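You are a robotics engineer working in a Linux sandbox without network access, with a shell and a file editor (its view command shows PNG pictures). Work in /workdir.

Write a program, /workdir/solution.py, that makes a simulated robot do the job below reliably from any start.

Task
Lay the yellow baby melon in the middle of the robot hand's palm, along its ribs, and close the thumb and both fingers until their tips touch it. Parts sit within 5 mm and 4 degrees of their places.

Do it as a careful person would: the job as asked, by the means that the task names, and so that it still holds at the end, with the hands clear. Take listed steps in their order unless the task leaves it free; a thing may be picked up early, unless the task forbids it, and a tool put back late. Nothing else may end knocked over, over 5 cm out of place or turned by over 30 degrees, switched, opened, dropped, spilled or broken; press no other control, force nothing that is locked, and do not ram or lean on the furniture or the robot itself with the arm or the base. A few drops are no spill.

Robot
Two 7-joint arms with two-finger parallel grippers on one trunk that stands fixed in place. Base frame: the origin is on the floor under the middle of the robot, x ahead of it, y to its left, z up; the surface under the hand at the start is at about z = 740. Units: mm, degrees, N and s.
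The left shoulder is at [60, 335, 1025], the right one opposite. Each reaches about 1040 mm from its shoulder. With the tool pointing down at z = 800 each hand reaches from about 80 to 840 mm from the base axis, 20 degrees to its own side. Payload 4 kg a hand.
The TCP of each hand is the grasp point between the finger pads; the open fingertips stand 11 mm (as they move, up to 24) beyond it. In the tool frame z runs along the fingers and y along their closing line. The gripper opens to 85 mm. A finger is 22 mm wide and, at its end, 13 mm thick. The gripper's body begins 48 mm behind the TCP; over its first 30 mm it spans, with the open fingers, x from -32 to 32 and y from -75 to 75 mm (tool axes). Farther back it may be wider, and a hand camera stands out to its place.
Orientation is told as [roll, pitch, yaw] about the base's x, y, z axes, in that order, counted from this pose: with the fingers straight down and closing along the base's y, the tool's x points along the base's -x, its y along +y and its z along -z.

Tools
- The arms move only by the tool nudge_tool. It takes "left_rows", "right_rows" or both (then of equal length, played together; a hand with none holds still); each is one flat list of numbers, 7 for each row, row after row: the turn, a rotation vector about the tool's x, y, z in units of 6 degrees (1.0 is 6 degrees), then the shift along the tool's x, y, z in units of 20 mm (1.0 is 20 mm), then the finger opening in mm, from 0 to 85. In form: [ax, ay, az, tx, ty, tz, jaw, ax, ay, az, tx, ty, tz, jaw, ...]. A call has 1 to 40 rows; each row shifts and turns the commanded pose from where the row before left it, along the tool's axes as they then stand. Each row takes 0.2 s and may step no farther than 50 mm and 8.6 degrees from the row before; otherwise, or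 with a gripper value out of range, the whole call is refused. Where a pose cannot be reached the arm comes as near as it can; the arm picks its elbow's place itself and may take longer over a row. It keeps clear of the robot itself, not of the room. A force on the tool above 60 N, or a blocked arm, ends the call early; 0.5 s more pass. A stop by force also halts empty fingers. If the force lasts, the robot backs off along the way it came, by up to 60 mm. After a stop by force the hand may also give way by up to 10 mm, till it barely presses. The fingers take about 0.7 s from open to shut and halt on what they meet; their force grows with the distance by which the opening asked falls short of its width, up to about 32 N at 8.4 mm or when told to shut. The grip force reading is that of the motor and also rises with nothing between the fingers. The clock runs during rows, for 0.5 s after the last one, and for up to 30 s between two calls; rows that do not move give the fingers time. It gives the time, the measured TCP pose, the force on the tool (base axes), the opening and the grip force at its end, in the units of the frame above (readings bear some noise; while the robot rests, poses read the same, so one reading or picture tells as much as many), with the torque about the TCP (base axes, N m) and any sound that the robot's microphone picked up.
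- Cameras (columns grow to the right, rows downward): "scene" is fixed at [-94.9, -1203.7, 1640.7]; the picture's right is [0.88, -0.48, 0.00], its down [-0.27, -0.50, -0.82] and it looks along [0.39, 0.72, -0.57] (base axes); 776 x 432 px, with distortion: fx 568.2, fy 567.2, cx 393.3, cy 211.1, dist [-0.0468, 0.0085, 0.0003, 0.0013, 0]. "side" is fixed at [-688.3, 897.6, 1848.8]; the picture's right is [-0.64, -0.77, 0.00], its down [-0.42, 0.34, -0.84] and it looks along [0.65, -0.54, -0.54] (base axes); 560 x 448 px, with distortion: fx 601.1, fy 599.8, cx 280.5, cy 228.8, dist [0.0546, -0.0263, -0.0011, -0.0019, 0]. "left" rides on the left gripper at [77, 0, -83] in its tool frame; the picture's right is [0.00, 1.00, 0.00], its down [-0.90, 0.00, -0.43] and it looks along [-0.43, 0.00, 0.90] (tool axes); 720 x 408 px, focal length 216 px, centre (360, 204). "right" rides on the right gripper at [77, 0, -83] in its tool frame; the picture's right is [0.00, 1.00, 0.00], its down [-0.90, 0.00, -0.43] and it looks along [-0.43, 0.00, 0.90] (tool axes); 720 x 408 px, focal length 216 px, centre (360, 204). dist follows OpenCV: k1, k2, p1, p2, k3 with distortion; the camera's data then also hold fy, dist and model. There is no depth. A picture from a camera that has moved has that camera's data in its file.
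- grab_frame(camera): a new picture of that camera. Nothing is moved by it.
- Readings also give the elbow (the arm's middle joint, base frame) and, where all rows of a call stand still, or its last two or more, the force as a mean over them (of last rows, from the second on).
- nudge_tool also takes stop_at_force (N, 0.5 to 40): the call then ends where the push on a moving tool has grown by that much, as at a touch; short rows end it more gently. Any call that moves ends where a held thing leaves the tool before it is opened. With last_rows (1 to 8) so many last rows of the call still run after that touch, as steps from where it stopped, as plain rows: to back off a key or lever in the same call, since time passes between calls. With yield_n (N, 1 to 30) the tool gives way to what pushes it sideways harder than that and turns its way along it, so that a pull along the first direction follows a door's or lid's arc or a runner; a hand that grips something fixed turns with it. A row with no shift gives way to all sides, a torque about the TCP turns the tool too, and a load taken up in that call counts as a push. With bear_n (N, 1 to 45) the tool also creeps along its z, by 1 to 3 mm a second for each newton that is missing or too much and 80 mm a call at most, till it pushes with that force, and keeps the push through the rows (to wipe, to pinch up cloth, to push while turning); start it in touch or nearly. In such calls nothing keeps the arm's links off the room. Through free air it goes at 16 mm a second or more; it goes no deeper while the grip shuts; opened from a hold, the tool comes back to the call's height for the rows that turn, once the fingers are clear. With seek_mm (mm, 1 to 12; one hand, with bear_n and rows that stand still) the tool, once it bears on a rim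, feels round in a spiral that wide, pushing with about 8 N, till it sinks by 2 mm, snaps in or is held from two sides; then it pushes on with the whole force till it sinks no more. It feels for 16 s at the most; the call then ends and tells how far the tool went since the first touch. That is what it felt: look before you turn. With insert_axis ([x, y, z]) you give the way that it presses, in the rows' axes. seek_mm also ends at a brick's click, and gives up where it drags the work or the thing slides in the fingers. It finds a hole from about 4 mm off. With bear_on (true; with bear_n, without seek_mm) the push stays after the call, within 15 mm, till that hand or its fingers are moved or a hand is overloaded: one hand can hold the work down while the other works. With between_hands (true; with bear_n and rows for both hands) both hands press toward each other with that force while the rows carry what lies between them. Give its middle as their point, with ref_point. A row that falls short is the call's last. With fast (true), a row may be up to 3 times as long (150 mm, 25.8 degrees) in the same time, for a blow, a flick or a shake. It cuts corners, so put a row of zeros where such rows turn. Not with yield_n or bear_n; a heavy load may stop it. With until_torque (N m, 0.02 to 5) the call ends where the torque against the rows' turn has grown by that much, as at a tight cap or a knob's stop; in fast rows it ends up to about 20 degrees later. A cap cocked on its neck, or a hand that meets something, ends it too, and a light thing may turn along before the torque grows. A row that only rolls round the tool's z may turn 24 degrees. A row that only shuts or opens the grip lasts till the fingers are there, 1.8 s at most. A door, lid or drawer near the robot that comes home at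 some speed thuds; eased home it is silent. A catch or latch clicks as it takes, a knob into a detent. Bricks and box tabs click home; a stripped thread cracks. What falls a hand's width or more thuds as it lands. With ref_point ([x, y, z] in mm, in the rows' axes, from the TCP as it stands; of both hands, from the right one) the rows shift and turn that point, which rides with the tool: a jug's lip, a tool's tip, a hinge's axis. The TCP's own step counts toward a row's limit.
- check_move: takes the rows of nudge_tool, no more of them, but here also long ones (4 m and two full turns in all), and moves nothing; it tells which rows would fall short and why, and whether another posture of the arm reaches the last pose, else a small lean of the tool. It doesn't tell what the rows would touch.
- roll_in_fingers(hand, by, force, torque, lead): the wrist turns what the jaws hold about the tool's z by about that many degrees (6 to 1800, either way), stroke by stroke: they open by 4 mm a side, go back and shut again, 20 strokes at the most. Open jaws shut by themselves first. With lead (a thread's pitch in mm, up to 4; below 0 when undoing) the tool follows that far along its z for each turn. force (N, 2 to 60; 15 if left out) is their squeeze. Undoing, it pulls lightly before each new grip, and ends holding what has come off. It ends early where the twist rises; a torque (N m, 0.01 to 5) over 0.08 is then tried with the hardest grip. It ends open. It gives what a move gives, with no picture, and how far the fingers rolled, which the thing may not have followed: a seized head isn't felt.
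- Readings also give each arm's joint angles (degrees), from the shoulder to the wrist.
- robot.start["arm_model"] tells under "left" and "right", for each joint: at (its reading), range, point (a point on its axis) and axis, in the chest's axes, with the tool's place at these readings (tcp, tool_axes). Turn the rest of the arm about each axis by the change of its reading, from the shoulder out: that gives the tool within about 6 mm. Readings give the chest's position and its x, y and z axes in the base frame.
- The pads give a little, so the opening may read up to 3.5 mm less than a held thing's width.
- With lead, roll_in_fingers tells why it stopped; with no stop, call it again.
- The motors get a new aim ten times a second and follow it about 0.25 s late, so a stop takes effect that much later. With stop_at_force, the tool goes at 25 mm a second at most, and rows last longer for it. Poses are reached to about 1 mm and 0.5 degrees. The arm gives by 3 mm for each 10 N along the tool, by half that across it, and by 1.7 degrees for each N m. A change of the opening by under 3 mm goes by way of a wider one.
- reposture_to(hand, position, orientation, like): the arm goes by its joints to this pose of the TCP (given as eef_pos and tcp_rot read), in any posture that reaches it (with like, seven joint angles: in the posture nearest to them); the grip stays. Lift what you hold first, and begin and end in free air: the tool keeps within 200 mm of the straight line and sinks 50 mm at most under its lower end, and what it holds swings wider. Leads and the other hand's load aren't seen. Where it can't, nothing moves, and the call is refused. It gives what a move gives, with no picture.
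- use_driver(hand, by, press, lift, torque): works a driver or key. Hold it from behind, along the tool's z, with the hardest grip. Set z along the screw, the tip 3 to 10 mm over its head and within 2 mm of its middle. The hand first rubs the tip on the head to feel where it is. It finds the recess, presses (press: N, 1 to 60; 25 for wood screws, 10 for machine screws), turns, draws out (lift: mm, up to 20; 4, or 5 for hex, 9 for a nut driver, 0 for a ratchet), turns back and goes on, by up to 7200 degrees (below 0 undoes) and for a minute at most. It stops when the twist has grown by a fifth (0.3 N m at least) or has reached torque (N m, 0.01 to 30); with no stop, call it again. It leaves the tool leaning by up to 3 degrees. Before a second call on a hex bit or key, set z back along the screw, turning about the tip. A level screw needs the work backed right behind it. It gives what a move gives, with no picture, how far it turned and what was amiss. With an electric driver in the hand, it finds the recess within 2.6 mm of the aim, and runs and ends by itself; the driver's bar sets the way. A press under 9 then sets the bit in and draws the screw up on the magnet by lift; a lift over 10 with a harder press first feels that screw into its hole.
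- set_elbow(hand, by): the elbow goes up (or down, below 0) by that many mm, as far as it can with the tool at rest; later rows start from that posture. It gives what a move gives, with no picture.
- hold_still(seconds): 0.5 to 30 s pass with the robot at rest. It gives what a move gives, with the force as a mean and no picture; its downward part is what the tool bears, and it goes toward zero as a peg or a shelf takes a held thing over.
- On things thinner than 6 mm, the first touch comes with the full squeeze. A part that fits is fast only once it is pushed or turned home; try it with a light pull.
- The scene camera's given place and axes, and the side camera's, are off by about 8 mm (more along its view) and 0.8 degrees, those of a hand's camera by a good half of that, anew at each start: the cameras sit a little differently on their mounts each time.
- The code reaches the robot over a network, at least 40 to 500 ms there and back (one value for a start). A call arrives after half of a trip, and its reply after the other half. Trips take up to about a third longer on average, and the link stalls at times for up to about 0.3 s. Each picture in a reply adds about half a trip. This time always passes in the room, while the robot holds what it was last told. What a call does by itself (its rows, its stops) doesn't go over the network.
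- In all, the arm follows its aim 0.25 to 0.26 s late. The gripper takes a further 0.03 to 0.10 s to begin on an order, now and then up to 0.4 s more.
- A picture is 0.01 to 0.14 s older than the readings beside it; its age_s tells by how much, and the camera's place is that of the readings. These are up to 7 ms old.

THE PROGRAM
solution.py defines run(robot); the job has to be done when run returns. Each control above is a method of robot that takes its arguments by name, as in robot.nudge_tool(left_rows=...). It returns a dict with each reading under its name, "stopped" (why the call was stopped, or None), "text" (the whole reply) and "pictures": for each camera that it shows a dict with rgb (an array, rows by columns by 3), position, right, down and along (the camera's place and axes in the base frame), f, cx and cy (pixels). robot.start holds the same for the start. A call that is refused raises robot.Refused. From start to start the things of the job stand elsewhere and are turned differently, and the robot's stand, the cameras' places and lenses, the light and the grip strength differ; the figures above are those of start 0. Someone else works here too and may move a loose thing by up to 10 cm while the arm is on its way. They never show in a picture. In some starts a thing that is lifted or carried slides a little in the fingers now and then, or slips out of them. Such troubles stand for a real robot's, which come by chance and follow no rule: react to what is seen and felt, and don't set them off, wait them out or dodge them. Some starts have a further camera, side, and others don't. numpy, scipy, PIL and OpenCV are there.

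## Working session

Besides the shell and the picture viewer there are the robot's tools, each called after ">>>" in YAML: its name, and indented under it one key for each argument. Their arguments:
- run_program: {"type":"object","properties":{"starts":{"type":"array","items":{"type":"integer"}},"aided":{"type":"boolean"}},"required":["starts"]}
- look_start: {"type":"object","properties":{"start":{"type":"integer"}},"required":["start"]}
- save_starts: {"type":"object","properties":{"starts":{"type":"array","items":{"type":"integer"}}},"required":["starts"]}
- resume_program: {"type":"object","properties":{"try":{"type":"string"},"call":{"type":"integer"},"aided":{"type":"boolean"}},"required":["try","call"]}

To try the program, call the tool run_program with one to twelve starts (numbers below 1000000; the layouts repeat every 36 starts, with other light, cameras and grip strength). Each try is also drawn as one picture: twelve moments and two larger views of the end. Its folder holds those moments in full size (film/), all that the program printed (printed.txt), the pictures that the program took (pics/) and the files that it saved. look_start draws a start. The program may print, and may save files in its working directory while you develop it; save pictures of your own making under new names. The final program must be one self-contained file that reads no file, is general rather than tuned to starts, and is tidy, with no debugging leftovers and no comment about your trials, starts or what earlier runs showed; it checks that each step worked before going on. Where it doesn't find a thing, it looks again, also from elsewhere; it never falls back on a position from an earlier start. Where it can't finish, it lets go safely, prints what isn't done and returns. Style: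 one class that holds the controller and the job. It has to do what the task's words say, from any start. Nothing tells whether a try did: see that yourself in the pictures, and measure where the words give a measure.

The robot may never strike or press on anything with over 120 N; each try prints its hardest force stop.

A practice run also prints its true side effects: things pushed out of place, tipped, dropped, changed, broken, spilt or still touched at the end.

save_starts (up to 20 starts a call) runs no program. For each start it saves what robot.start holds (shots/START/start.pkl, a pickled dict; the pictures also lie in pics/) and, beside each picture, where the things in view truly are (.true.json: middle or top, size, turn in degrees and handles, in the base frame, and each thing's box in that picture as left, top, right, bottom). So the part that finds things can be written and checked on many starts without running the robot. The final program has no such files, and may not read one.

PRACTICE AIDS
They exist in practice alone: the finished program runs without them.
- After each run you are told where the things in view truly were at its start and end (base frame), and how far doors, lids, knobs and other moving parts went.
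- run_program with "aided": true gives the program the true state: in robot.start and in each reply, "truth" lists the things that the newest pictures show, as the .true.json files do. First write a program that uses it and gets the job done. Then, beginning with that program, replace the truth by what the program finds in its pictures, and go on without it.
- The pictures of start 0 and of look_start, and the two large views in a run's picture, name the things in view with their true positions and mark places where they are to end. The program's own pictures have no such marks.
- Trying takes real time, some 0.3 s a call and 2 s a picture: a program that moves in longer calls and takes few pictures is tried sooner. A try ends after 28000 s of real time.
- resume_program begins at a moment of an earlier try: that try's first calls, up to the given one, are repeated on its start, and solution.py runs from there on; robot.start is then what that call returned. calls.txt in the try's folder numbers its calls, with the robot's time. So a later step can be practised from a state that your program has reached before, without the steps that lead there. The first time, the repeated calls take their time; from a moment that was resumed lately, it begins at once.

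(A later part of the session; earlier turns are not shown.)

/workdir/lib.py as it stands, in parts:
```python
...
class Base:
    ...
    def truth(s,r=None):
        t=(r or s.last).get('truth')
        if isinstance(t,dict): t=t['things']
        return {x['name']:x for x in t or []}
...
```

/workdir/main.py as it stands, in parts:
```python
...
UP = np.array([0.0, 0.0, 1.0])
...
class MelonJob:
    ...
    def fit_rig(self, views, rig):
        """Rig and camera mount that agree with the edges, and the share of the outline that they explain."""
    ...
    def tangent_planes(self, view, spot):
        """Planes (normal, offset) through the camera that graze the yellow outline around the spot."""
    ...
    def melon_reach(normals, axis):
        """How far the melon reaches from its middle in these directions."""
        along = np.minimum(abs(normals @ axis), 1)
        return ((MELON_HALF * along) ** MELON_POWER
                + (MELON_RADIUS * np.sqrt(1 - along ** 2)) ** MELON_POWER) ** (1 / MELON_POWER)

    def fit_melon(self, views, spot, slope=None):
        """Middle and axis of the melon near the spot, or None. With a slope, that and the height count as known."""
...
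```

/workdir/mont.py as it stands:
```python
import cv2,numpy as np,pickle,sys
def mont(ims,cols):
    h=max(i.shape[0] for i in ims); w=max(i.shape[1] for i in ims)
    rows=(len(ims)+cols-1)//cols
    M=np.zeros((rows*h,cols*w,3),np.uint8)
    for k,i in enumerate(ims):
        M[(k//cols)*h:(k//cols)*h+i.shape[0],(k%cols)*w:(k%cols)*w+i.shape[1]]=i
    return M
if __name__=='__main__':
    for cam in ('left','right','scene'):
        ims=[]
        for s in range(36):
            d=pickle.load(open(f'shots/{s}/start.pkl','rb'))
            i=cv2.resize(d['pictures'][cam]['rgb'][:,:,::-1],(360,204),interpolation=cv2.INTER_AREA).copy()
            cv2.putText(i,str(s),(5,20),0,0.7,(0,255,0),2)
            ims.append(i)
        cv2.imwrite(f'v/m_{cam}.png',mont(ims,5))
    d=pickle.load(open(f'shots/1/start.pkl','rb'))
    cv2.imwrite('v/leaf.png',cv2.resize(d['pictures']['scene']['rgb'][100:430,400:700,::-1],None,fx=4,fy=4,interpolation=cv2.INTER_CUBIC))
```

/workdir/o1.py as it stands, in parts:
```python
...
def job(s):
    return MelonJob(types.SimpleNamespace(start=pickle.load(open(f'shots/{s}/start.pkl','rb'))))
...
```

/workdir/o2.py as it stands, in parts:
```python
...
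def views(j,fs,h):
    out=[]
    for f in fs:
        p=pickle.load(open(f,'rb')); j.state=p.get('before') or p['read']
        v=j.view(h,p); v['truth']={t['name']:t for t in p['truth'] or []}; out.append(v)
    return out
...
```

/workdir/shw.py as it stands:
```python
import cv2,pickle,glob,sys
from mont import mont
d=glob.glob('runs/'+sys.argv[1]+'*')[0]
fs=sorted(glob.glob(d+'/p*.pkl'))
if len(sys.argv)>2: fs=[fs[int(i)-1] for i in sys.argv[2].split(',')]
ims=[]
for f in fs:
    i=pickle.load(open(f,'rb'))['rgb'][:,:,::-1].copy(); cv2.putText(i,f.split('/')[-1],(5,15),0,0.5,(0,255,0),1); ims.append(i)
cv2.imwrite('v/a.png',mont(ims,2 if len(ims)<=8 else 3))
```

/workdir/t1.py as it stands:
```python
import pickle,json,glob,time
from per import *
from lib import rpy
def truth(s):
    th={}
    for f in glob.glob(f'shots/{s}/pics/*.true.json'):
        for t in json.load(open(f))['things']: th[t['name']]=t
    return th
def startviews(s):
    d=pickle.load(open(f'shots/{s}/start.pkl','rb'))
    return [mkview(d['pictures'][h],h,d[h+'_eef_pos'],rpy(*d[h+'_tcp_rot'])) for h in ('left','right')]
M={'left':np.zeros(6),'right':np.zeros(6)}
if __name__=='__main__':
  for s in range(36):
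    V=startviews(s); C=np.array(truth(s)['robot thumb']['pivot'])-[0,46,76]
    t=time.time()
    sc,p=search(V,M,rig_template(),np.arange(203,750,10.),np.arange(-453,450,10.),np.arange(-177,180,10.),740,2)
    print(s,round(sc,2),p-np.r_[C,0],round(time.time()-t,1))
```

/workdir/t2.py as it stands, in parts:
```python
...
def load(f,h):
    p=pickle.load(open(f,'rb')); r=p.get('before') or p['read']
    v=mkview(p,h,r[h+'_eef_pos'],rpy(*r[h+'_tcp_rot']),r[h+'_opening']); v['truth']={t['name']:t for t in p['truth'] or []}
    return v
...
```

```bash
cd /workdir; python shw.py 011_start49 7,8; cut -c1-260 runs/011_start42/log.txt | grep -v "check every" | sed -n 14,75p
```

```text
     15 t 44.2 r 7 [393.8, -123.7, 912.3] [-11.4, -11.2, 133.2] F [-0.5, -0.2, 0.0] o 85.1 j [18, 17, -2, 117, -21, 42, -53] e 1426   ([390.0, -74.0, 767.0], 74.0, 1, [-0.0, -0.0, -0.0])
     pic 4 ([390.0, -74.0, 767.0], 74.0, 1, [-0.0, -0.0, -0.0])
     18 t 48.4 r 14 [347.2, -121.2, 903.2] [-0.3, 24.3, -143.0] F [0.3, 0.8, 0.6] o 85.1 j [22, 7, -14, 138, 5, 11, -3] e 1442   ([390.0, -74.0, 767.0], 74.0, 1, [-0.0, -0.0, -0.0])
     pic 5 ([390.0, -74.0, 767.0], 74.0, 1, [-0.0, -0.0, -0.0])
     21 t 52.8 r 14 [359.2, -74.1, 910.7] [11.0, -11.4, -59.6] F [0.3, -0.3, -0.1] o 85.1 j [32, 20, -25, 116, 33, 46, 43] e 1422   ([390.0, -74.0, 767.0], 74.0, 1, [-0.0, -0.0, -0.0])
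     pic 6 ([390.0, -74.0, 767.0], 74.0, 1, [-0.0, -0.0, -0.0])
fit_melon -> (array([390.9, -73.8, 765.4]), 74.1, -1.1)
measure_melon -> (True, (array([390.9, -73.8, 765.4]), 74.1, -1.1), array([-78.5, 146.9,  25.4]), [0.0, 0.0, 0.0])
pick
     23 t 56.0 r 4 [359.2, -74.2, 910.8] [11.1, -11.4, -59.7] F [0.1, 0.4, 0.5] o 72.1 j [32, 20, -25, 116, 33, 46, 43] e 1422   ([390.0, -74.0, 767.0], 74.0, 1, [-0.0, -0.0, -0.0])
     25 t 59.1 r 10 [396.3, -49.8, 859.2] [0.0, -16.0, -105.8] F [1.1, 0.4, 0.3] o 72.6 j [36, 40, -14, 89, 18, 68, 17] e 1348   ([390.0, -74.0, 767.0], 74.0, 1, [-0.0, -0.0, -0.0])
     26 t 60.3 r 2 [398.5, -49.1, 858.0] [0.0, -16.0, -105.7] F [-0.1, 0.4, 0.2] o 72.1 j [36, 40, -14, 89, 18, 68, 17] e 1346   ([352.0, -134.0, 767.0], 76.0, 5, [-0.0, -0.0, -0.0])
     pic 7 ([345.0, -145.0, 767.0], 77.0, 2, [-0.0, -0.0, -0.0])
fit_melon -> None
still_there -> False
     28 t 61.7 r 1 [397.9, -49.8, 856.9] [-0.2, -16.5, -106.1] F [0.7, 0.5, 0.6] o 72.1 j [36, 41, -14, 88, 17, 68, 16] e 1347   ([346.0, -144.0, 767.0], 77.0, 1, [-0.0, -0.0, -0.0])
pick -> False
     29 t 63.8 r 4 [397.9, -49.8, 857.0] [-0.2, -16.5, -106.1] F [0.8, -0.9, -0.4] o 85.3 j [36, 41, -14, 88, 17, 68, 16] e 1347   ([346.0, -144.0, 767.0], 77.0, 1, [-0.0, -0.0, -0.0])
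     31 t 66.8 r 10 [350.3, -65.3, 909.5] [11.8, -11.5, -57.8] F [0.6, -0.5, 0.1] o 85.3 j [34, 19, -25, 117, 34, 45, 42] e 1422   ([346.0, -144.0, 767.0], 77.0, 1, [-0.0, -0.0, -0.0])
     pic 8 ([346.0, -144.0, 767.0], 77.0, 1, [-0.0, -0.0, -0.0])
     34 t 71.1 r 14 [343.1, -111.6, 901.9] [-0.2, 23.8, -141.4] F [0.3, 0.0, 1.0] o 85.3 j [23, 8, -15, 137, 6, 11, -5] e 1444   ([346.0, -144.0, 767.0], 77.0, 1, [-0.0, -0.0, -0.0])
     pic 9 ([346.0, -144.0, 767.0], 77.0, 1, [-0.0, -0.0, -0.0])
     37 t 75.3 r 14 [390.0, -115.8, 910.3] [-11.4, -11.5, 134.3] F [-0.3, -0.3, -1.0] o 85.3 j [19, 18, -3, 116, -21, 42, -53] e 1427   ([346.0, -144.0, 767.0], 77.0, 1, [-0.0, -0.0, -0.0])
     pic 10 ([346.0, -144.0, 767.0], 77.0, 1, [-0.0, -0.0, -0.0])
fit_melon -> (array([ 346.9, -143.3,  765.7]), -102.4, 0.8)
     40 t 78.0 r 5 [343.0, -183.9, 908.3] [-11.4, -11.0, 130.3] F [-0.6, 0.5, -0.4] o 85.3 j [12, 10, -1, 128, -24, 39, -45] e 1440   ([346.0, -144.0, 767.0], 77.0, 1, [-0.0, -0.0, -0.0])
     pic 11 ([346.0, -144.0, 767.0], 77.0, 1, [-0.0, -0.0, -0.0])
     check right hand would fall short: row 3, 4 (row 3: joint 4 at its end (1 is at the shoulder); short by 5.0 mm and 9.0 degrees; no clear posture reaches the
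     44 t 82.5 r 14 [283.1, -187.5, 939.9] [0.2, 24.0, -145.8] F [0.5, -0.3, 0.7] o 85.3 j [19, -13, -9, 145, -10, 24, 14] e 1434   ([346.0, -144.0, 767.0], 77.0, 1, [-0.0, -0.0, -0.0])
     pic 12 ([346.0, -144.0, 767.0], 77.0, 1, [-0.0, -0.0, -0.0])
     47 t 86.7 r 14 [308.5, -131.5, 910.7] [11.4, -10.9, -62.2] F [0.3, -0.9, 0.4] o 85.3 j [28, 11, -27, 128, 31, 41, 41] e 1440   ([346.0, -144.0, 767.0], 77.0, 1, [-0.0, -0.0, -0.0])
     pic 13 ([346.0, -144.0, 767.0], 77.0, 1, [-0.0, -0.0, -0.0])
fit_melon -> (array([ 346.1, -144. ,  765.6]), 77.7, -1.7)
measure_melon -> (True, (array([ 346.1, -144. ,  765.6]), 77.7, -1.7), array([-123.7,   77. ,   25.6]), [0.0, 0.0, 0.0])
pick
     49 t 90.1 r 4 [308.5, -131.8, 910.8] [11.4, -10.9, -62.3] F [-0.2, -0.3, -0.6] o 71.9 j [28, 11, -27, 128, 31, 41, 41] e 1440   ([346.0, -144.0, 767.0], 77.0, 1, [-0.0, -0.0, -0.0])
     51 t 92.9 r 8 [345.1, -141.8, 860.0] [0.0, -1.8, -102.3] F [-0.6, -0.8, 0.1] o 71.9 j [19, 23, -20, 120, 14, 41, 29] e 1411   ([346.0, -144.0, 767.0], 77.0, 1, [-0.0, -0.0, -0.0])
     52 t 94.0 r 2 [346.4, -140.0, 861.1] [0.1, -1.8, -102.2] F [-0.4, 0.0, -0.4] o 71.9 j [19, 23, -20, 119, 14, 41, 29] e 1411   ([346.0, -144.0, 767.0], 77.0, 1, [-0.0, -0.0, -0.0])
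     pic 14 ([346.0, -144.0, 767.0], 77.0, 1, [-0.0, -0.0, -0.0])
fit_melon -> (array([ 345.6, -143.7,  765.4]), -102.3, -1.5)
still_there -> True
     54 t 99.4 r 20 [346.7, -144.6, 772.3] [0.1, -1.8, -102.2] F [0.7, -1.0, 0.3] o 71.9 j [24, 35, -13, 124, 22, 24, 23] e 1371   ([346.0, -144.0, 767.0], 77.0, 1, [-0.0, -0.0, -0.0])
     pic 15 ([346.0, -144.0, 767.0], 77.0, 1, [-0.0, -0.0, -0.0])
fit_melon -> (array([ 345. , -143.1,  764.2]), -102.2, -1.5)
still_there -> True
     56 t 102.1 r 4 [346.7, -144.5, 772.5] [0.1, -1.8, -102.2] F [0.4, 0.2, -0.3] o 53.6 j [24, 35, -13, 124, 22, 24, 23] e 1371   ([347.0, -144.0, 767.0], 78.0, 1, [-0.0, -0.0, -0.0])
     57 t 104.8 r 10 [347.2, -141.7, 859.5] [-0.3, -1.5, -102.2] F [-0.7, -0.4, -2.0] o 53.6 j [18, 24, -21, 120, 14, 41, 30] e 1410   ([347.0, -142.0, 854.0], 78.0, 1, [-0.0, -0.0, -0.0])
pick -> True
lay
     59 t 108.3 r 12 [468.2, -220.5, 902.5] [0.1, -0.2, -179.9] F [0.0, 0.0, -1.8] o 53.6 j [14, 25, 0, 103, 0, 52, -15] e 1409   ([468.0, -221.0, 897.0], 0.0, 2, [-0.0, -0.0, -0.0])
     60 t 110.1 r 5 [469.9, -219.8, 882.2] [0.1, -0.2, -179.8] F [-0.5, -0.9, -1.4] o 53.6 j [14, 27, 0, 105, 0, 49, -15] e 1398   ([470.0, -220.0, 876.0], 0.0, 2, [-0.0, -0.0, -0.0])
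     61 t 111.2 r 2 [469.1, -220.8, 879.7] [-0.3, 0.1, -179.3] F [0.5, 0.7, -2.0] o 53.6 j [14, 27, -1, 105, 0, 48, -14] e 1400   ([469.0, -221.0, 874.0], 1.0, 2, [-0.0, -0.0, -0.0])
     62 t 117.2 r 33 [469.8, -220.4, 856.4] [0.0, -0.1, -179.3] F [-0.4, -0.6, 0.3] o 53.6 j [14, 29, -1, 106, 0, 44, -14] e 1391 stopped in row 26 (right hand): the force on the tool change  ([470.0, -221.0, 851.0], 0.0, 2, [-0.0, -0.0, -0.0])
     63 t 119.2 r 4 [469.8, -220.5, 856.4] [0.0, -0.1, -179.3] F [-1.1, -0.4, -0.3] o 73.0 j [14, 29, -1, 107, 0, 44, -14] e 1391   ([471.0, -221.0, 851.0], 0.0, 1, [-0.0, -0.0, -0.0])
     64 t 121.8 r 9 [469.7, -219.9, 945.5] [0.0, 0.0, -179.8] F [-0.3, 0.0, 1.0] o 73.0 j [14, 22, -1, 99, 0, 59, -15] e 1418   ([471.0, -221.0, 851.0], 0.0, 1, [-0.0, -0.0, -0.0])
lay -> True
     65 t 123.6 r 4 [469.5, -220.0, 945.4] [0.0, -0.1, -179.8] F [-0.2, -0.3, -0.3] o 85.4 j [14, 22, -1, 99, 0, 59, -15] e 1418   ([471.0, -221.0, 851.0], 0.0, 1, [-0.0, -0.0, -0.0])
     67 t 127.0 r 12 [453.6, -257.5, 996.3] [-11.2, -11.3, 111.6] F [-0.4, 0.2, 0.0] o 85.4 j [8, 11, 11, 107, -20, 58, -57] e 1438   ([471.0, -221.0, 851.0], 0.0, 1, [-0.0, -0.0, -0.0])
     pic 16 ([471.0, -221.0, 851.0], 0.0, 1, [-0.0, -0.0, -0.0])
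     70 t 131.2 r 14 [410.7, -237.1, 986.5] [0.4, 24.3, -164.0] F [0.3, 1.0, 0.0] o 85.4 j [14, -3, 0, 127, -1, 32, 2] e 1442   ([471.0, -221.0, 851.0], 0.0, 1, [-0.0, -0.0, -0.0])
     pic 17 ([471.0, -221.0, 851.0], 0.0, 1, [-0.0, -0.0, -0.0])
     73 t 135.4 r 14 [437.9, -197.0, 996.1] [11.3, -11.0, -80.5] F [0.2, 0.5, -0.4] o 85.4 j [21, 11, -11, 106, 20, 58, 59] e 1442   ([471.0, -221.0, 851.0], 0.0, 1, [-0.0, -0.0, -0.0])
```

View /workdir/v/a.png

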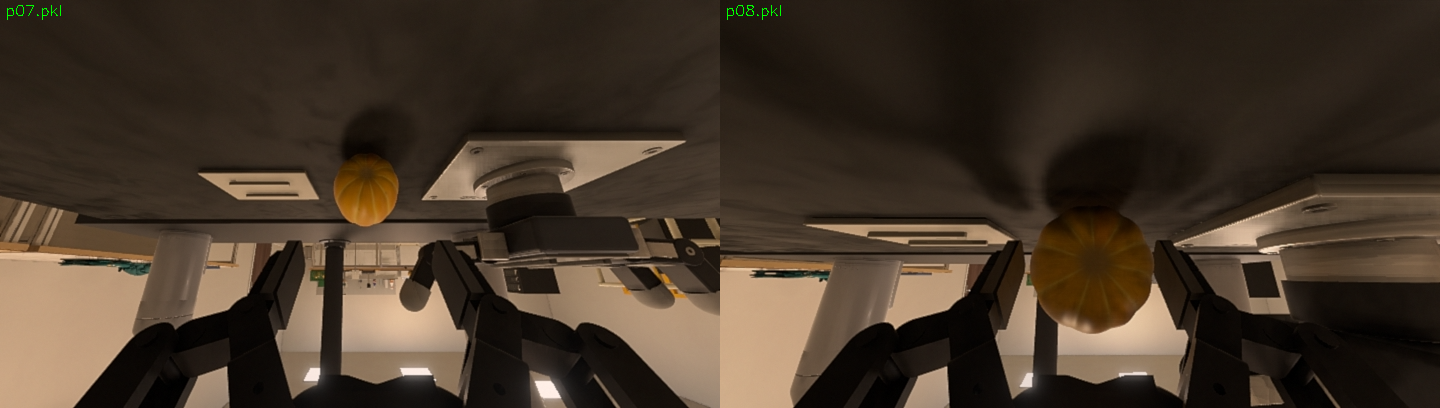

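```bash
cd /workdir; for r in 011_start55 011_start40 011_start71 011_start42; do echo == $r; awk '/close_digit/{f=1} f' runs/$r/log.txt | python -c "
import sys,re
for l in sys.stdin:
    if 'close_digit' in l or 'hold' in l or 'measure' in l or 'gap' in l: print(l.rstrip()[:200]); continue
    m=re.match(r'\s+(\d+) t (\S+) (.) (\d+) (\[.*?\]) (\[.*?\]) F (\[.*?\]) .* e \d+ (.*)\((\[.*?\]), (\S+), \S+, (\[.*?\])\)',l)
    if m and (m[4]=='5' and max(eval(m[11]))>76 and any(76<a<90 for a in eval(m[11])) or m[8].strip()):
        print(m[1],m[3],m[7],m[8],m[9],m[10],m[11])
" | awk '{print}' | grep -v "^$" | tail -n 62; done | cut -c1-150 > /tmp/f.txt; grep -n "" /tmp/f.txt | sed -n 1,130p
```

```text
1:== 011_start55
2:close_digit thumb
3:64 l [-0.5, 0.0, 6.0]    [370.0, -19.0, 851.0] 0.0 [77.0, -0.0, -0.0]
4:65 l [-1.1, -0.9, 3.9]    [370.0, -19.0, 851.0] 0.0 [77.9, -0.0, -0.0]
5:66 l [-0.1, 0.0, 5.5]    [370.0, -19.0, 851.0] 0.0 [78.7, -0.0, -0.0]
6:67 l [1.0, -1.1, 6.5]    [370.0, -19.0, 851.0] 0.0 [79.7, -0.0, -0.0]
7:68 l [-0.9, 1.2, 5.1]    [370.0, -19.0, 851.0] 0.0 [80.3, -0.0, -0.0]
8:69 l [0.7, 2.5, 6.4]    [370.0, -19.0, 851.0] 0.0 [80.5, -0.0, -0.0]
9:     hold [0.1, 2.1, 6.0] [-0.3, -0.1, -0.2]
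10:71 l [-0.4, 2.3, 6.8]    [370.0, -20.0, 851.0] 0.0 [80.8, -0.0, -0.0]
11:72 l [-0.9, 3.7, 7.3]    [370.0, -20.0, 851.0] 0.0 [81.1, -0.0, -0.0]
12:     hold [-1.3, 3.9, 8.0] [0.6, -0.3, 0.6]
13:close_digit front finger
14:83 r [0.2, -1.0, 4.6]    [370.0, -20.0, 851.0] 0.0 [80.5, 69.8, -0.0]
15:84 r [1.1, -0.7, 4.3]    [370.0, -20.0, 851.0] 0.0 [80.5, 70.6, -0.0]
16:85 r [0.4, -0.9, 1.2]    [370.0, -20.0, 851.0] 0.0 [80.5, 72.6, -0.0]
17:86 r [-1.1, -0.7, 0.4]    [370.0, -20.0, 851.0] 0.0 [80.5, 73.5, -0.0]
18:87 r [0.3, -1.6, 0.5]    [370.0, -20.0, 851.0] 0.0 [80.5, 74.4, -0.0]
19:88 r [0.6, -0.1, 1.5]    [370.0, -20.0, 851.0] 0.0 [80.5, 75.5, -0.0]
20:89 r [0.2, -0.6, 0.3]    [370.0, -20.0, 851.0] 0.0 [80.5, 76.5, -0.0]
21:90 r [-1.4, 0.5, 2.8]    [370.0, -20.0, 851.0] 0.0 [80.5, 77.2, -0.0]
22:91 r [1.1, 0.7, 1.3]    [370.0, -20.0, 851.0] 0.0 [80.5, 78.4, -0.0]
23:92 r [0.0, 0.1, 2.1]    [370.0, -20.0, 851.0] 0.0 [80.5, 79.7, -0.0]
24:93 r [-1.6, -1.0, -0.1]    [370.0, -20.0, 851.0] 0.0 [80.5, 80.4, -0.0]
25:94 r [-1.1, -1.3, 1.8]    [370.0, -20.0, 851.0] 0.0 [80.5, 80.8, -0.0]
26:95 r [-0.9, -2.9, 3.0]    [370.0, -19.0, 851.0] 0.0 [80.4, 81.3, -0.0]
27:     hold [-0.5, 0.6, 0.2] [-1.8, -2.2, 2.6]
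28:97 r [0.0, -4.0, 3.0]    [370.0, -19.0, 851.0] -1.0 [80.1, 81.6, -0.0]
29:     hold [0.7, 0.1, 0.3] [-1.3, -3.2, 3.4]
30:close_digit back finger
31:105 r [-0.4, -0.5, 3.1]    [370.0, -19.0, 851.0] -1.0 [79.9, 81.8, 70.2]
32:106 r [-0.2, -0.3, 3.1]    [370.0, -19.0, 851.0] -1.0 [79.9, 81.8, 70.9]
33:107 r [0.4, -0.6, 1.6]    [370.0, -19.0, 851.0] -1.0 [79.9, 81.8, 72.3]
34:108 r [-0.1, -0.7, 2.2]    [370.0, -19.0, 851.0] -1.0 [79.9, 81.8, 73.4]
35:109 r [1.1, -1.3, 2.2]    [370.0, -19.0, 851.0] -1.0 [79.9, 81.8, 74.1]
36:110 r [-1.1, -0.4, 2.5]    [370.0, -19.0, 851.0] -1.0 [79.9, 81.8, 75.2]
37:111 r [-0.1, -0.2, 2.3]    [370.0, -19.0, 851.0] -1.0 [79.9, 81.8, 76.8]
38:112 r [-0.7, -0.3, 2.6]    [370.0, -19.0, 851.0] -1.0 [79.9, 81.8, 77.2]
39:113 r [-0.4, 0.2, 0.8]    [370.0, -19.0, 851.0] -1.0 [79.9, 81.8, 78.2]
40:114 r [-0.5, 0.5, 1.4]    [370.0, -19.0, 851.0] -1.0 [79.9, 81.8, 78.9]
41:115 r [1.1, 0.3, 1.2]    [370.0, -19.0, 851.0] -1.0 [79.9, 81.8, 80.0]
42:116 r [0.0, -0.3, -0.1]    [370.0, -19.0, 851.0] -1.0 [79.9, 81.8, 81.2]
43:117 r [1.5, -1.8, 1.1]    [370.0, -19.0, 851.0] -1.0 [79.9, 81.8, 81.5]
44:118 r [1.0, -3.0, 2.5]    [370.0, -18.0, 851.0] -1.0 [79.7, 81.8, 81.7]
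45:     hold [0.5, -0.5, 0.2] [0.4, -3.7, 3.6]
46:measure_melon -> (True, (array([369.7, -17.9, 849.6]), -0.8, -3.6), array([  0.6,   1.6, 108.8]), [80.5, 82.5, 83.0])
47:gap -> -0.1
48:gap -> 0.3
49:gap -> 0.7
50:== 011_start40
51:close_digit thumb
52:65 l [-0.3, -0.4, 3.0]    [370.0, -170.0, 851.0] 0.0 [76.7, -0.0, -0.0]
53:66 l [0.2, -1.1, 4.3]    [370.0, -170.0, 851.0] 0.0 [77.7, -0.0, -0.0]
54:67 l [0.7, 0.0, 3.7]    [370.0, -170.0, 851.0] 0.0 [78.7, -0.0, -0.0]
55:68 l [0.6, -0.4, 3.1]    [370.0, -170.0, 851.0] 0.0 [79.6, -0.0, -0.0]
56:69 l [0.4, -0.1, 3.5]    [370.0, -170.0, 851.0] 0.0 [80.4, -0.0, -0.0]
57:70 l [-0.1, 1.7, 5.1]    [370.0, -170.0, 851.0] 0.0 [80.6, -0.0, -0.0]
58:71 l [-0.9, 2.6, 4.9]    [370.0, -170.0, 851.0] 0.0 [80.8, -0.0, -0.0]
59:     hold [-1.0, 3.8, 6.1] [1.0, -0.5, -0.6]
60:close_digit front finger
61:82 r [-0.3, -0.3, 1.7]    [370.0, -170.0, 851.0] 0.0 [80.1, 70.4, -0.0]
62:83 r [0.9, 0.0, 3.3]    [370.0, -170.0, 851.0] 0.0 [80.1, 71.1, -0.0]
63:84 r [0.1, -1.1, 1.5]    [370.0, -170.0, 851.0] 0.0 [80.1, 72.0, -0.0]
64:85 r [0.4, -1.2, 2.8]    [370.0, -170.0, 851.0] 0.0 [80.1, 73.0, -0.0]
65:86 r [-1.0, 0.0, 2.3]    [370.0, -170.0, 851.0] 0.0 [80.1, 74.1, -0.0]
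66:87 r [0.4, -0.2, 2.9]    [370.0, -170.0, 851.0] 0.0 [80.1, 75.1, -0.0]
67:88 r [0.2, -0.2, 3.1]    [370.0, -170.0, 851.0] 0.0 [80.1, 76.1, -0.0]
68:89 r [0.7, -1.2, 2.8]    [370.0, -170.0, 851.0] 0.0 [80.1, 77.1, -0.0]
69:90 r [0.9, 0.1, 1.9]    [370.0, -170.0, 851.0] 0.0 [80.1, 78.2, -0.0]
70:91 r [-0.5, 0.9, 3.3]    [370.0, -170.0, 851.0] 0.0 [80.1, 79.2, -0.0]
71:92 r [1.4, 0.7, 2.7]    [370.0, -170.0, 851.0] 0.0 [80.1, 80.3, -0.0]
72:93 r [-0.5, -0.7, 3.9]    [370.0, -170.0, 851.0] 0.0 [80.1, 80.8, -0.0]
73:94 r [1.0, -1.8, 3.8]    [370.0, -170.0, 851.0] 0.0 [80.1, 81.1, -0.0]
74:95 r [1.2, -2.4, 5.3]    [370.0, -169.0, 851.0] 0.0 [80.1, 81.7, -0.0]
75:96 r [0.4, -5.1, 6.3]    [371.0, -169.0, 851.0] 0.0 [79.9, 82.0, -0.0]
76:     hold [-0.6, -1.1, -0.2] [0.7, -3.8, 6.3]
77:close_digit back finger
78:104 r [1.8, 0.1, 2.1]    [371.0, -169.0, 851.0] -1.0 [79.7, 82.0, 69.1]
79:105 r [0.1, -0.7, 3.2]    [371.0, -169.0, 851.0] -1.0 [79.7, 82.0, 70.1]
80:106 r [0.4, -0.5, 2.8]    [371.0, -169.0, 851.0] -1.0 [79.7, 82.0, 71.0]
81:107 r [1.0, 0.3, 2.7]    [371.0, -169.0, 851.0] -1.0 [79.7, 82.0, 72.1]
82:108 r [1.1, -0.2, 5.2]    [371.0, -169.0, 851.0] -1.0 [79.7, 82.0, 73.2]
83:109 r [0.2, 0.5, 3.3]    [371.0, -169.0, 851.0] -1.0 [79.7, 82.0, 74.3]
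84:110 r [-0.2, 0.8, 3.7]    [371.0, -169.0, 851.0] -1.0 [79.7, 82.0, 74.8]
85:111 r [1.5, -0.1, 2.6]    [371.0, -169.0, 851.0] -1.0 [79.7, 82.0, 76.1]
86:112 r [-0.1, -0.3, 2.1]    [371.0, -169.0, 851.0] -1.0 [79.7, 82.0, 77.4]
87:113 r [0.7, -0.3, 2.6]    [371.0, -169.0, 851.0] -1.0 [79.7, 82.0, 78.1]
88:114 r [-0.6, 0.4, 0.9]    [371.0, -169.0, 851.0] -1.0 [79.7, 82.0, 79.4]
89:115 r [1.0, -0.1, 2.3]    [371.0, -169.0, 851.0] -1.0 [79.7, 82.0, 80.2]
90:116 r [-1.3, -2.0, 2.3]    [371.0, -168.0, 851.0] -1.0 [79.7, 82.0, 81.5]
91:117 r [-2.5, -3.5, 3.1]    [371.0, -168.0, 851.0] 0.0 [79.7, 82.0, 81.6]
92:     hold [-0.4, 0.8, -0.1] [-1.2, -2.6, 3.7]
93:measure_melon -> (True, (array([ 370.7, -168.5,  851.4]), 0.5, -0.8), array([  0.8,   1.5, 110.1]), [79.5, 82.5, 82.0])
94:gap -> 0.0
95:gap -> -0.4
96:gap -> 0.3
97:== 011_start71
98:close_digit thumb
99:64 l [-0.2, 0.7, 6.2]    [468.0, -120.0, 850.0] -1.0 [76.4, -0.0, -0.0]
100:65 l [-1.8, -0.7, 6.0]    [468.0, -120.0, 850.0] -1.0 [77.2, -0.0, -0.0]
101:66 l [-0.4, -0.4, 7.2]    [468.0, -120.0, 850.0] -1.0 [78.0, -0.0, -0.0]
102:67 l [0.7, -1.0, 7.1]    [468.0, -120.0, 850.0] -1.0 [78.9, -0.0, -0.0]
103:68 l [-0.5, -0.7, 5.9]    [468.0, -120.0, 850.0] -1.0 [79.8, -0.0, -0.0]
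104:69 l [-0.9, 0.2, 7.3]    [468.0, -120.0, 850.0] -1.0 [80.5, -0.0, -0.0]
105:70 l [-0.3, 1.6, 7.1]    [468.0, -120.0, 850.0] -1.0 [80.6, -0.0, -0.0]
106:71 l [-1.6, 3.0, 9.5]    [468.0, -120.0, 850.0] -1.0 [80.8, -0.0, -0.0]
107:     hold [-2.5, 1.9, 7.7] [0.4, -0.4, -0.2]
108:73 l [-1.5, 1.9, 8.7]    [468.0, -121.0, 850.0] -1.0 [81.2, -0.0, -0.0]
109:74 l [-3.0, 4.9, 9.5]    [468.0, -121.0, 850.0] -1.0 [81.4, -0.0, -0.0]
110:     hold [-2.0, 4.8, 9.4] [1.0, 0.4, 0.7]
111:close_digit front finger
112:85 r [-1.0, 0.1, 2.6]    [468.0, -121.0, 850.0] -1.0 [80.1, 72.3, -0.0]
113:86 r [-0.5, -0.7, 2.3]    [468.0, -121.0, 850.0] -1.0 [80.1, 73.4, -0.0]
114:87 r [0.2, -1.4, 2.3]    [468.0, -121.0, 850.0] -1.0 [80.1, 74.1, -0.0]
115:88 r [-0.7, -1.0, 2.4]    [468.0, -121.0, 850.0] -1.0 [80.1, 75.4, -0.0]
116:89 r [0.2, -0.6, 2.7]    [468.0, -121.0, 850.0] -1.0 [80.1, 76.7, -0.0]
117:90 r [-1.0, 0.0, 3.1]    [468.0, -121.0, 850.0] -1.0 [80.1, 77.9, -0.0]
118:91 r [0.2, -0.2, 1.1]    [468.0, -121.0, 850.0] -1.0 [80.1, 78.0, -0.0]
119:92 r [-0.4, -0.4, 2.4]    [468.0, -121.0, 850.0] -1.0 [80.1, 79.2, -0.0]
120:93 r [-0.4, 0.3, 2.8]    [468.0, -121.0, 850.0] -1.0 [80.1, 80.3, -0.0]
121:94 r [-1.2, -2.1, 3.7]    [468.0, -121.0, 850.0] -1.0 [80.1, 80.4, -0.0]
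122:95 r [-0.4, -3.2, 0.9]    [468.0, -120.0, 850.0] -1.0 [80.1, 80.6, -0.0]
123:     hold [0.4, -0.2, 0.1] [-0.2, -2.9, 2.4]
124:close_digit back finger
125:103 r [1.0, -0.2, 3.7]    [468.0, -120.0, 850.0] -1.0 [80.1, 80.8, 69.4]
126:104 r [1.9, 0.1, 2.6]    [468.0, -120.0, 850.0] -1.0 [80.1, 80.8, 70.2]
127:105 r [0.2, -0.1, 5.1]    [468.0, -120.0, 850.0] -1.0 [80.1, 80.8, 71.4]
128:106 r [0.0, -0.6, 4.4]    [468.0, -120.0, 850.0] -1.0 [80.1, 80.8, 72.7]
129:107 r [1.1, -0.9, 2.7]    [468.0, -120.0, 850.0] -1.0 [80.1, 80.8, 72.8]
130:108 r [0.8, 0.5, 3.2]    [468.0, -120.0, 850.0] -1.0 [80.1, 80.8, 73.8]
```

```bash
cd /workdir; cat o2.py | head -40; cat o1.py | head -20; cat o3.py
```

```text
from o1 import *
import glob
def views(j,fs,h):
    out=[]
    for f in fs:
        p=pickle.load(open(f,'rb')); j.state=p.get('before') or p['read']
        v=j.view(h,p); v['truth']={t['name']:t for t in p['truth'] or []}; out.append(v)
    return out
if __name__=='__main__':
  for s in (3,4,8,13,17,22,31,35):
    j=job(s); V=views(j,sorted(glob.glob(f'runs/009_start{s}/p*.pkl'))[:8],'left'); T=truth(s)
    C=np.r_[np.array(T['robot thumb']['pivot'])-[0,46,76],0]; t=time.time()
    near=np.arange(-18,19,3); W=[V[i] for i in (0,1,3)]
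    _,rig=j.search(W,*j.rig_pattern(),C[0]+7+near,C[1]-5+near,np.arange(-12,13)+4)
    r,m,sh=j.fit_rig(W,rig); j.rig=r; j.mounts['left']=m
    M=np.array(T['baby melon']['centre']); f=j.fit_melon(V[5:8],M+[5,5,0])
    print(s,rig-C,r-C,m,round(sh,2),round(time.time()-t,1),[j.digit_angle(W,n) for n in DIGITS],f and (f[0]-M,round((np.degrees(np.arctan2(f[1][1],f[1][0]))-T['baby melon']['yaw']+90)%180-90,1),round(f[1][2],2)))
  j=job(0); W=views(j,sorted(glob.glob('runs/004_start0/p*.pkl')),'right')
  j.rig,j.mounts['right'],sh=j.fit_rig(W,np.array([370,-120,740,0.])); print(j.rig,sh)
  for run in ('007','008'):
    V=views(j,sorted(glob.glob(f'runs/{run}_start0/p*.pkl'))[-2:],'right')
    j.melon=j.fit_melon(V,np.array([370,-120,851.])); j.angles={n:j.digit_angle(V,n) for n in DIGITS}
    print(j.melon,j.angles,[V[-1]['truth']['robot '+n]['now'] for n in DIGITS],V[-1]['truth']['baby melon'],j.melon and [j.gap(n) for n in DIGITS])
import pickle,time,types,sys,numpy as np
from t1 import truth
from main import *
np.set_printoptions(suppress=True,precision=2,linewidth=200)
def job(s):
    return MelonJob(types.SimpleNamespace(start=pickle.load(open(f'shots/{s}/start.pkl','rb'))))
if __name__=='__main__':
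  for s in range(36):
    j=job(s); T=truth(s); t=time.time()
    sc=[]; o=j.search
    def w(*a):
        r=o(*a); sc.append(r); return r
    j.search=w
    j.find_leaflet(); L=T.get('leaflet')
    spots=sorted([(round(b,2),v['name'],(p-T['baby melon']['centre']).round().tolist()[:2]) for v in j.first_views for b,p in j.sightings(v)])
    print(s,round(sc[0][0],2),sc[0][1]-np.r_[L['centre'][:2],740,L['yaw']] if L else ('?',sc[0][1]),round(time.time()-t,1),spots)
from o1 import *
def plan(j,c,yaw):
    j.melon=(np.array(c,float),j.direction(yaw)); j.hand='left'
    W=j.grasps()
    if not W: return None
    w=W[0]; up=-w[-1][1][:,2]
    return round(np.degrees(np.arccos(min(1,up[2])))),(w[-1][0]-c).round().tolist(),round(j.heading(w[-1][1])),round(j.clearance(w,j.gripper_balls(72)),1),round(w[0][0][2]-740),len(W)
if __name__=='__main__':
  for s in range(36):
    j=job(s); T=truth(s); j.rig=np.r_[np.array(T['robot thumb']['pivot'])-[0,46,76],0]
    L=T.get('leaflet'); j.leaflet=np.r_[L['centre'][:2],740,L['yaw']] if L else None
    t=time.time(); m=T['baby melon']; print(s,np.array(m['centre'])-j.rig[:3],m['yaw'],plan(j,m['centre'],m['yaw']),round(time.time()-t,1))
```

```bash
cd /workdir; cat > o6.py <<'E'
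from o2 import *
import re
for run,h,pics in (('011_start49','right',(7,8)),('011_start66','left',(7,8,12,13,20,21)),('011_start42','right',(7,14,15)),('011_start55','left',(7,8)),('011_start40','left',(7,8)),('011_start71','left',(7,8)),('010_start0','left',(10,11))):
    s=int(run.split('start')[1])%36
    j=job(s); T=truth(s); C=np.r_[np.array(T['robot thumb']['pivot'])-[0,46,76],0]
    fs=sorted(glob.glob(f'runs/{run}/p*.pkl'))
    h=pickle.load(open(fs[0],'rb'))['cam']
    j.rig,j.mounts[h],_=j.fit_rig(views(j,fs[:3],h),C)
    for k in pics:
        v=views(j,[fs[k-1]],h)[0]
        kk=k-1
        while kk in pics: kk-=1
        V=views(j,fs[kk-3:kk],h); m=V[-1]['truth']['baby melon']
        c,a=j.fit_melon(V,np.array(m['centre']))
        out=[]
        for d in (np.zeros(3),6*a,12*a,-12*a,6*np.cross(UP,a)):
            P=j.tangent_planes(v,c+d)
            if len(P)==0: out.append(None); continue
            miss=P[:,:3]@(c+d)+j.melon_reach(P[:,:3],a)-P[:,3]
            out.append(np.percentile(miss,[0,50,75,100]).round(1).tolist())
        print(run,k,out)
E
python o6.py
```

```text
011_start49 7 [[-0.1, 1.1, 1.7, 5.8], [-0.8, 1.6, 3.7, 8.8], [-1.9, 2.4, 6.3, 11.9], [-4.0, -0.5, 2.0, 4.3], [-5.3, 2.7, 5.7, 6.8]]
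011_start49 8 [[0.5, 1.8, 2.8, 8.3], [1.7, 3.4, 4.1, 9.7], [2.8, 5.0, 5.6, 11.2], [-2.6, -1.4, 0.4, 5.3], [-4.2, 4.6, 6.0, 8.3]]
011_start66 7 [[-0.4, 0.3, 0.6, 1.0], [-2.8, 0.6, 3.8, 5.0], [-6.0, 1.2, 7.4, 9.8], [-10.1, -1.4, 4.7, 7.3], [-6.3, 0.2, 4.3, 6.3]]
011_start66 8 [[-0.7, 0.8, 1.9, 2.8], [0.6, 2.0, 3.4, 3.8], [-0.6, 3.2, 6.7, 8.1], [-9.3, -1.6, 3.9, 5.3], [-4.8, 1.2, 5.0, 6.1]]
011_start66 12 [[-0.3, 0.8, 1.1, 1.7], [-5.8, 0.1, 4.9, 6.0], [-11.6, -0.3, 8.2, 10.9], [-8.8, 1.1, 8.4, 12.6], [-5.3, 0.9, 4.9, 6.9]]
011_start66 13 [[-1.4, 0.8, 2.5, 3.2], [-6.8, 0.1, 4.7, 6.4], [-12.4, -0.5, 6.9, 9.7], [-3.4, 2.0, 7.9, 10.3], [-5.7, 1.1, 5.5, 7.6]]
011_start66 20 [[-0.4, 0.6, 0.9, 1.5], [-4.1, 0.5, 4.2, 6.8], [-9.0, 0.9, 8.3, 12.7], [-11.5, -0.5, 7.7, 10.9], [-5.5, 1.0, 4.6, 6.4]]
011_start66 21 [[-1.3, 1.2, 2.5, 2.9], [-0.6, 1.2, 3.7, 4.8], [-3.7, 1.8, 7.6, 10.4], [-12.2, -0.6, 7.2, 9.4], [-4.6, 1.0, 4.9, 6.5]]
011_start42 7 [None, None, None, [-35.6, 5.8, 39.5, 53.9], None]
011_start42 14 [[-0.8, 0.3, 0.6, 1.9], [-6.1, -0.2, 4.3, 5.6], [-11.7, -0.6, 7.7, 10.4], [-9.4, 0.9, 8.3, 12.2], [-6.1, 0.4, 4.9, 7.0]]
011_start42 15 [[-1.6, 0.9, 1.9, 2.8], [-6.9, 0.0, 4.3, 5.8], [-12.3, -0.6, 6.4, 8.9], [-4.3, 2.0, 7.7, 10.7], [-6.5, 0.9, 5.5, 8.1]]
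011_start55 7 [[-0.3, 0.6, 0.9, 1.5], [-5.1, 0.6, 4.4, 7.5], [-10.6, 0.6, 8.5, 13.5], [-11.4, 0.1, 8.5, 12.1], [-6.2, 1.1, 4.6, 7.0]]
011_start55 8 [[-0.8, 1.4, 2.6, 3.1], [-1.6, 1.4, 3.8, 5.9], [-6.1, 1.6, 7.9, 11.9], [-12.4, 0.6, 8.8, 11.9], [-5.1, 1.3, 5.4, 7.5]]
011_start40 7 [[-0.7, 0.1, 0.8, 1.8], [-6.3, -0.4, 4.5, 5.8], [-12.1, -0.8, 7.9, 10.6], [-9.0, 0.7, 7.8, 11.6], [-5.8, 0.2, 4.3, 6.7]]
011_start40 8 [[-1.8, 1.1, 2.6, 3.2], [-7.1, 0.4, 4.7, 6.3], [-12.4, -0.3, 6.8, 9.4], [-3.3, 2.2, 7.3, 10.2], [-5.1, 0.8, 5.1, 7.6]]
011_start71 7 [[-0.6, 0.3, 0.7, 1.1], [-5.9, 0.2, 3.9, 5.2], [-11.5, -0.1, 7.2, 10.0], [-9.8, 1.3, 8.3, 12.9], [-5.8, 0.6, 4.7, 6.8]]
011_start71 8 [[-0.3, 1.0, 1.8, 2.3], [-5.6, 0.5, 4.2, 5.2], [-11.0, -0.1, 6.3, 8.3], [-4.6, 2.4, 8.0, 12.6], [-5.1, 1.3, 4.8, 7.1]]
010_start0 10 [[-1.0, 0.1, 1.1, 1.7], [-6.5, -0.3, 4.5, 6.2], [-12.3, -0.7, 7.8, 11.1], [-8.4, 0.7, 7.7, 11.4], [-6.3, 0.3, 4.5, 6.1]]
010_start0 11 [[-1.8, 0.9, 3.0, 3.6], [-7.2, 0.5, 5.2, 6.8], [-12.7, -0.1, 7.4, 9.9], [-3.0, 2.2, 7.3, 9.7], [-6.2, 1.0, 5.5, 7.9]]
```

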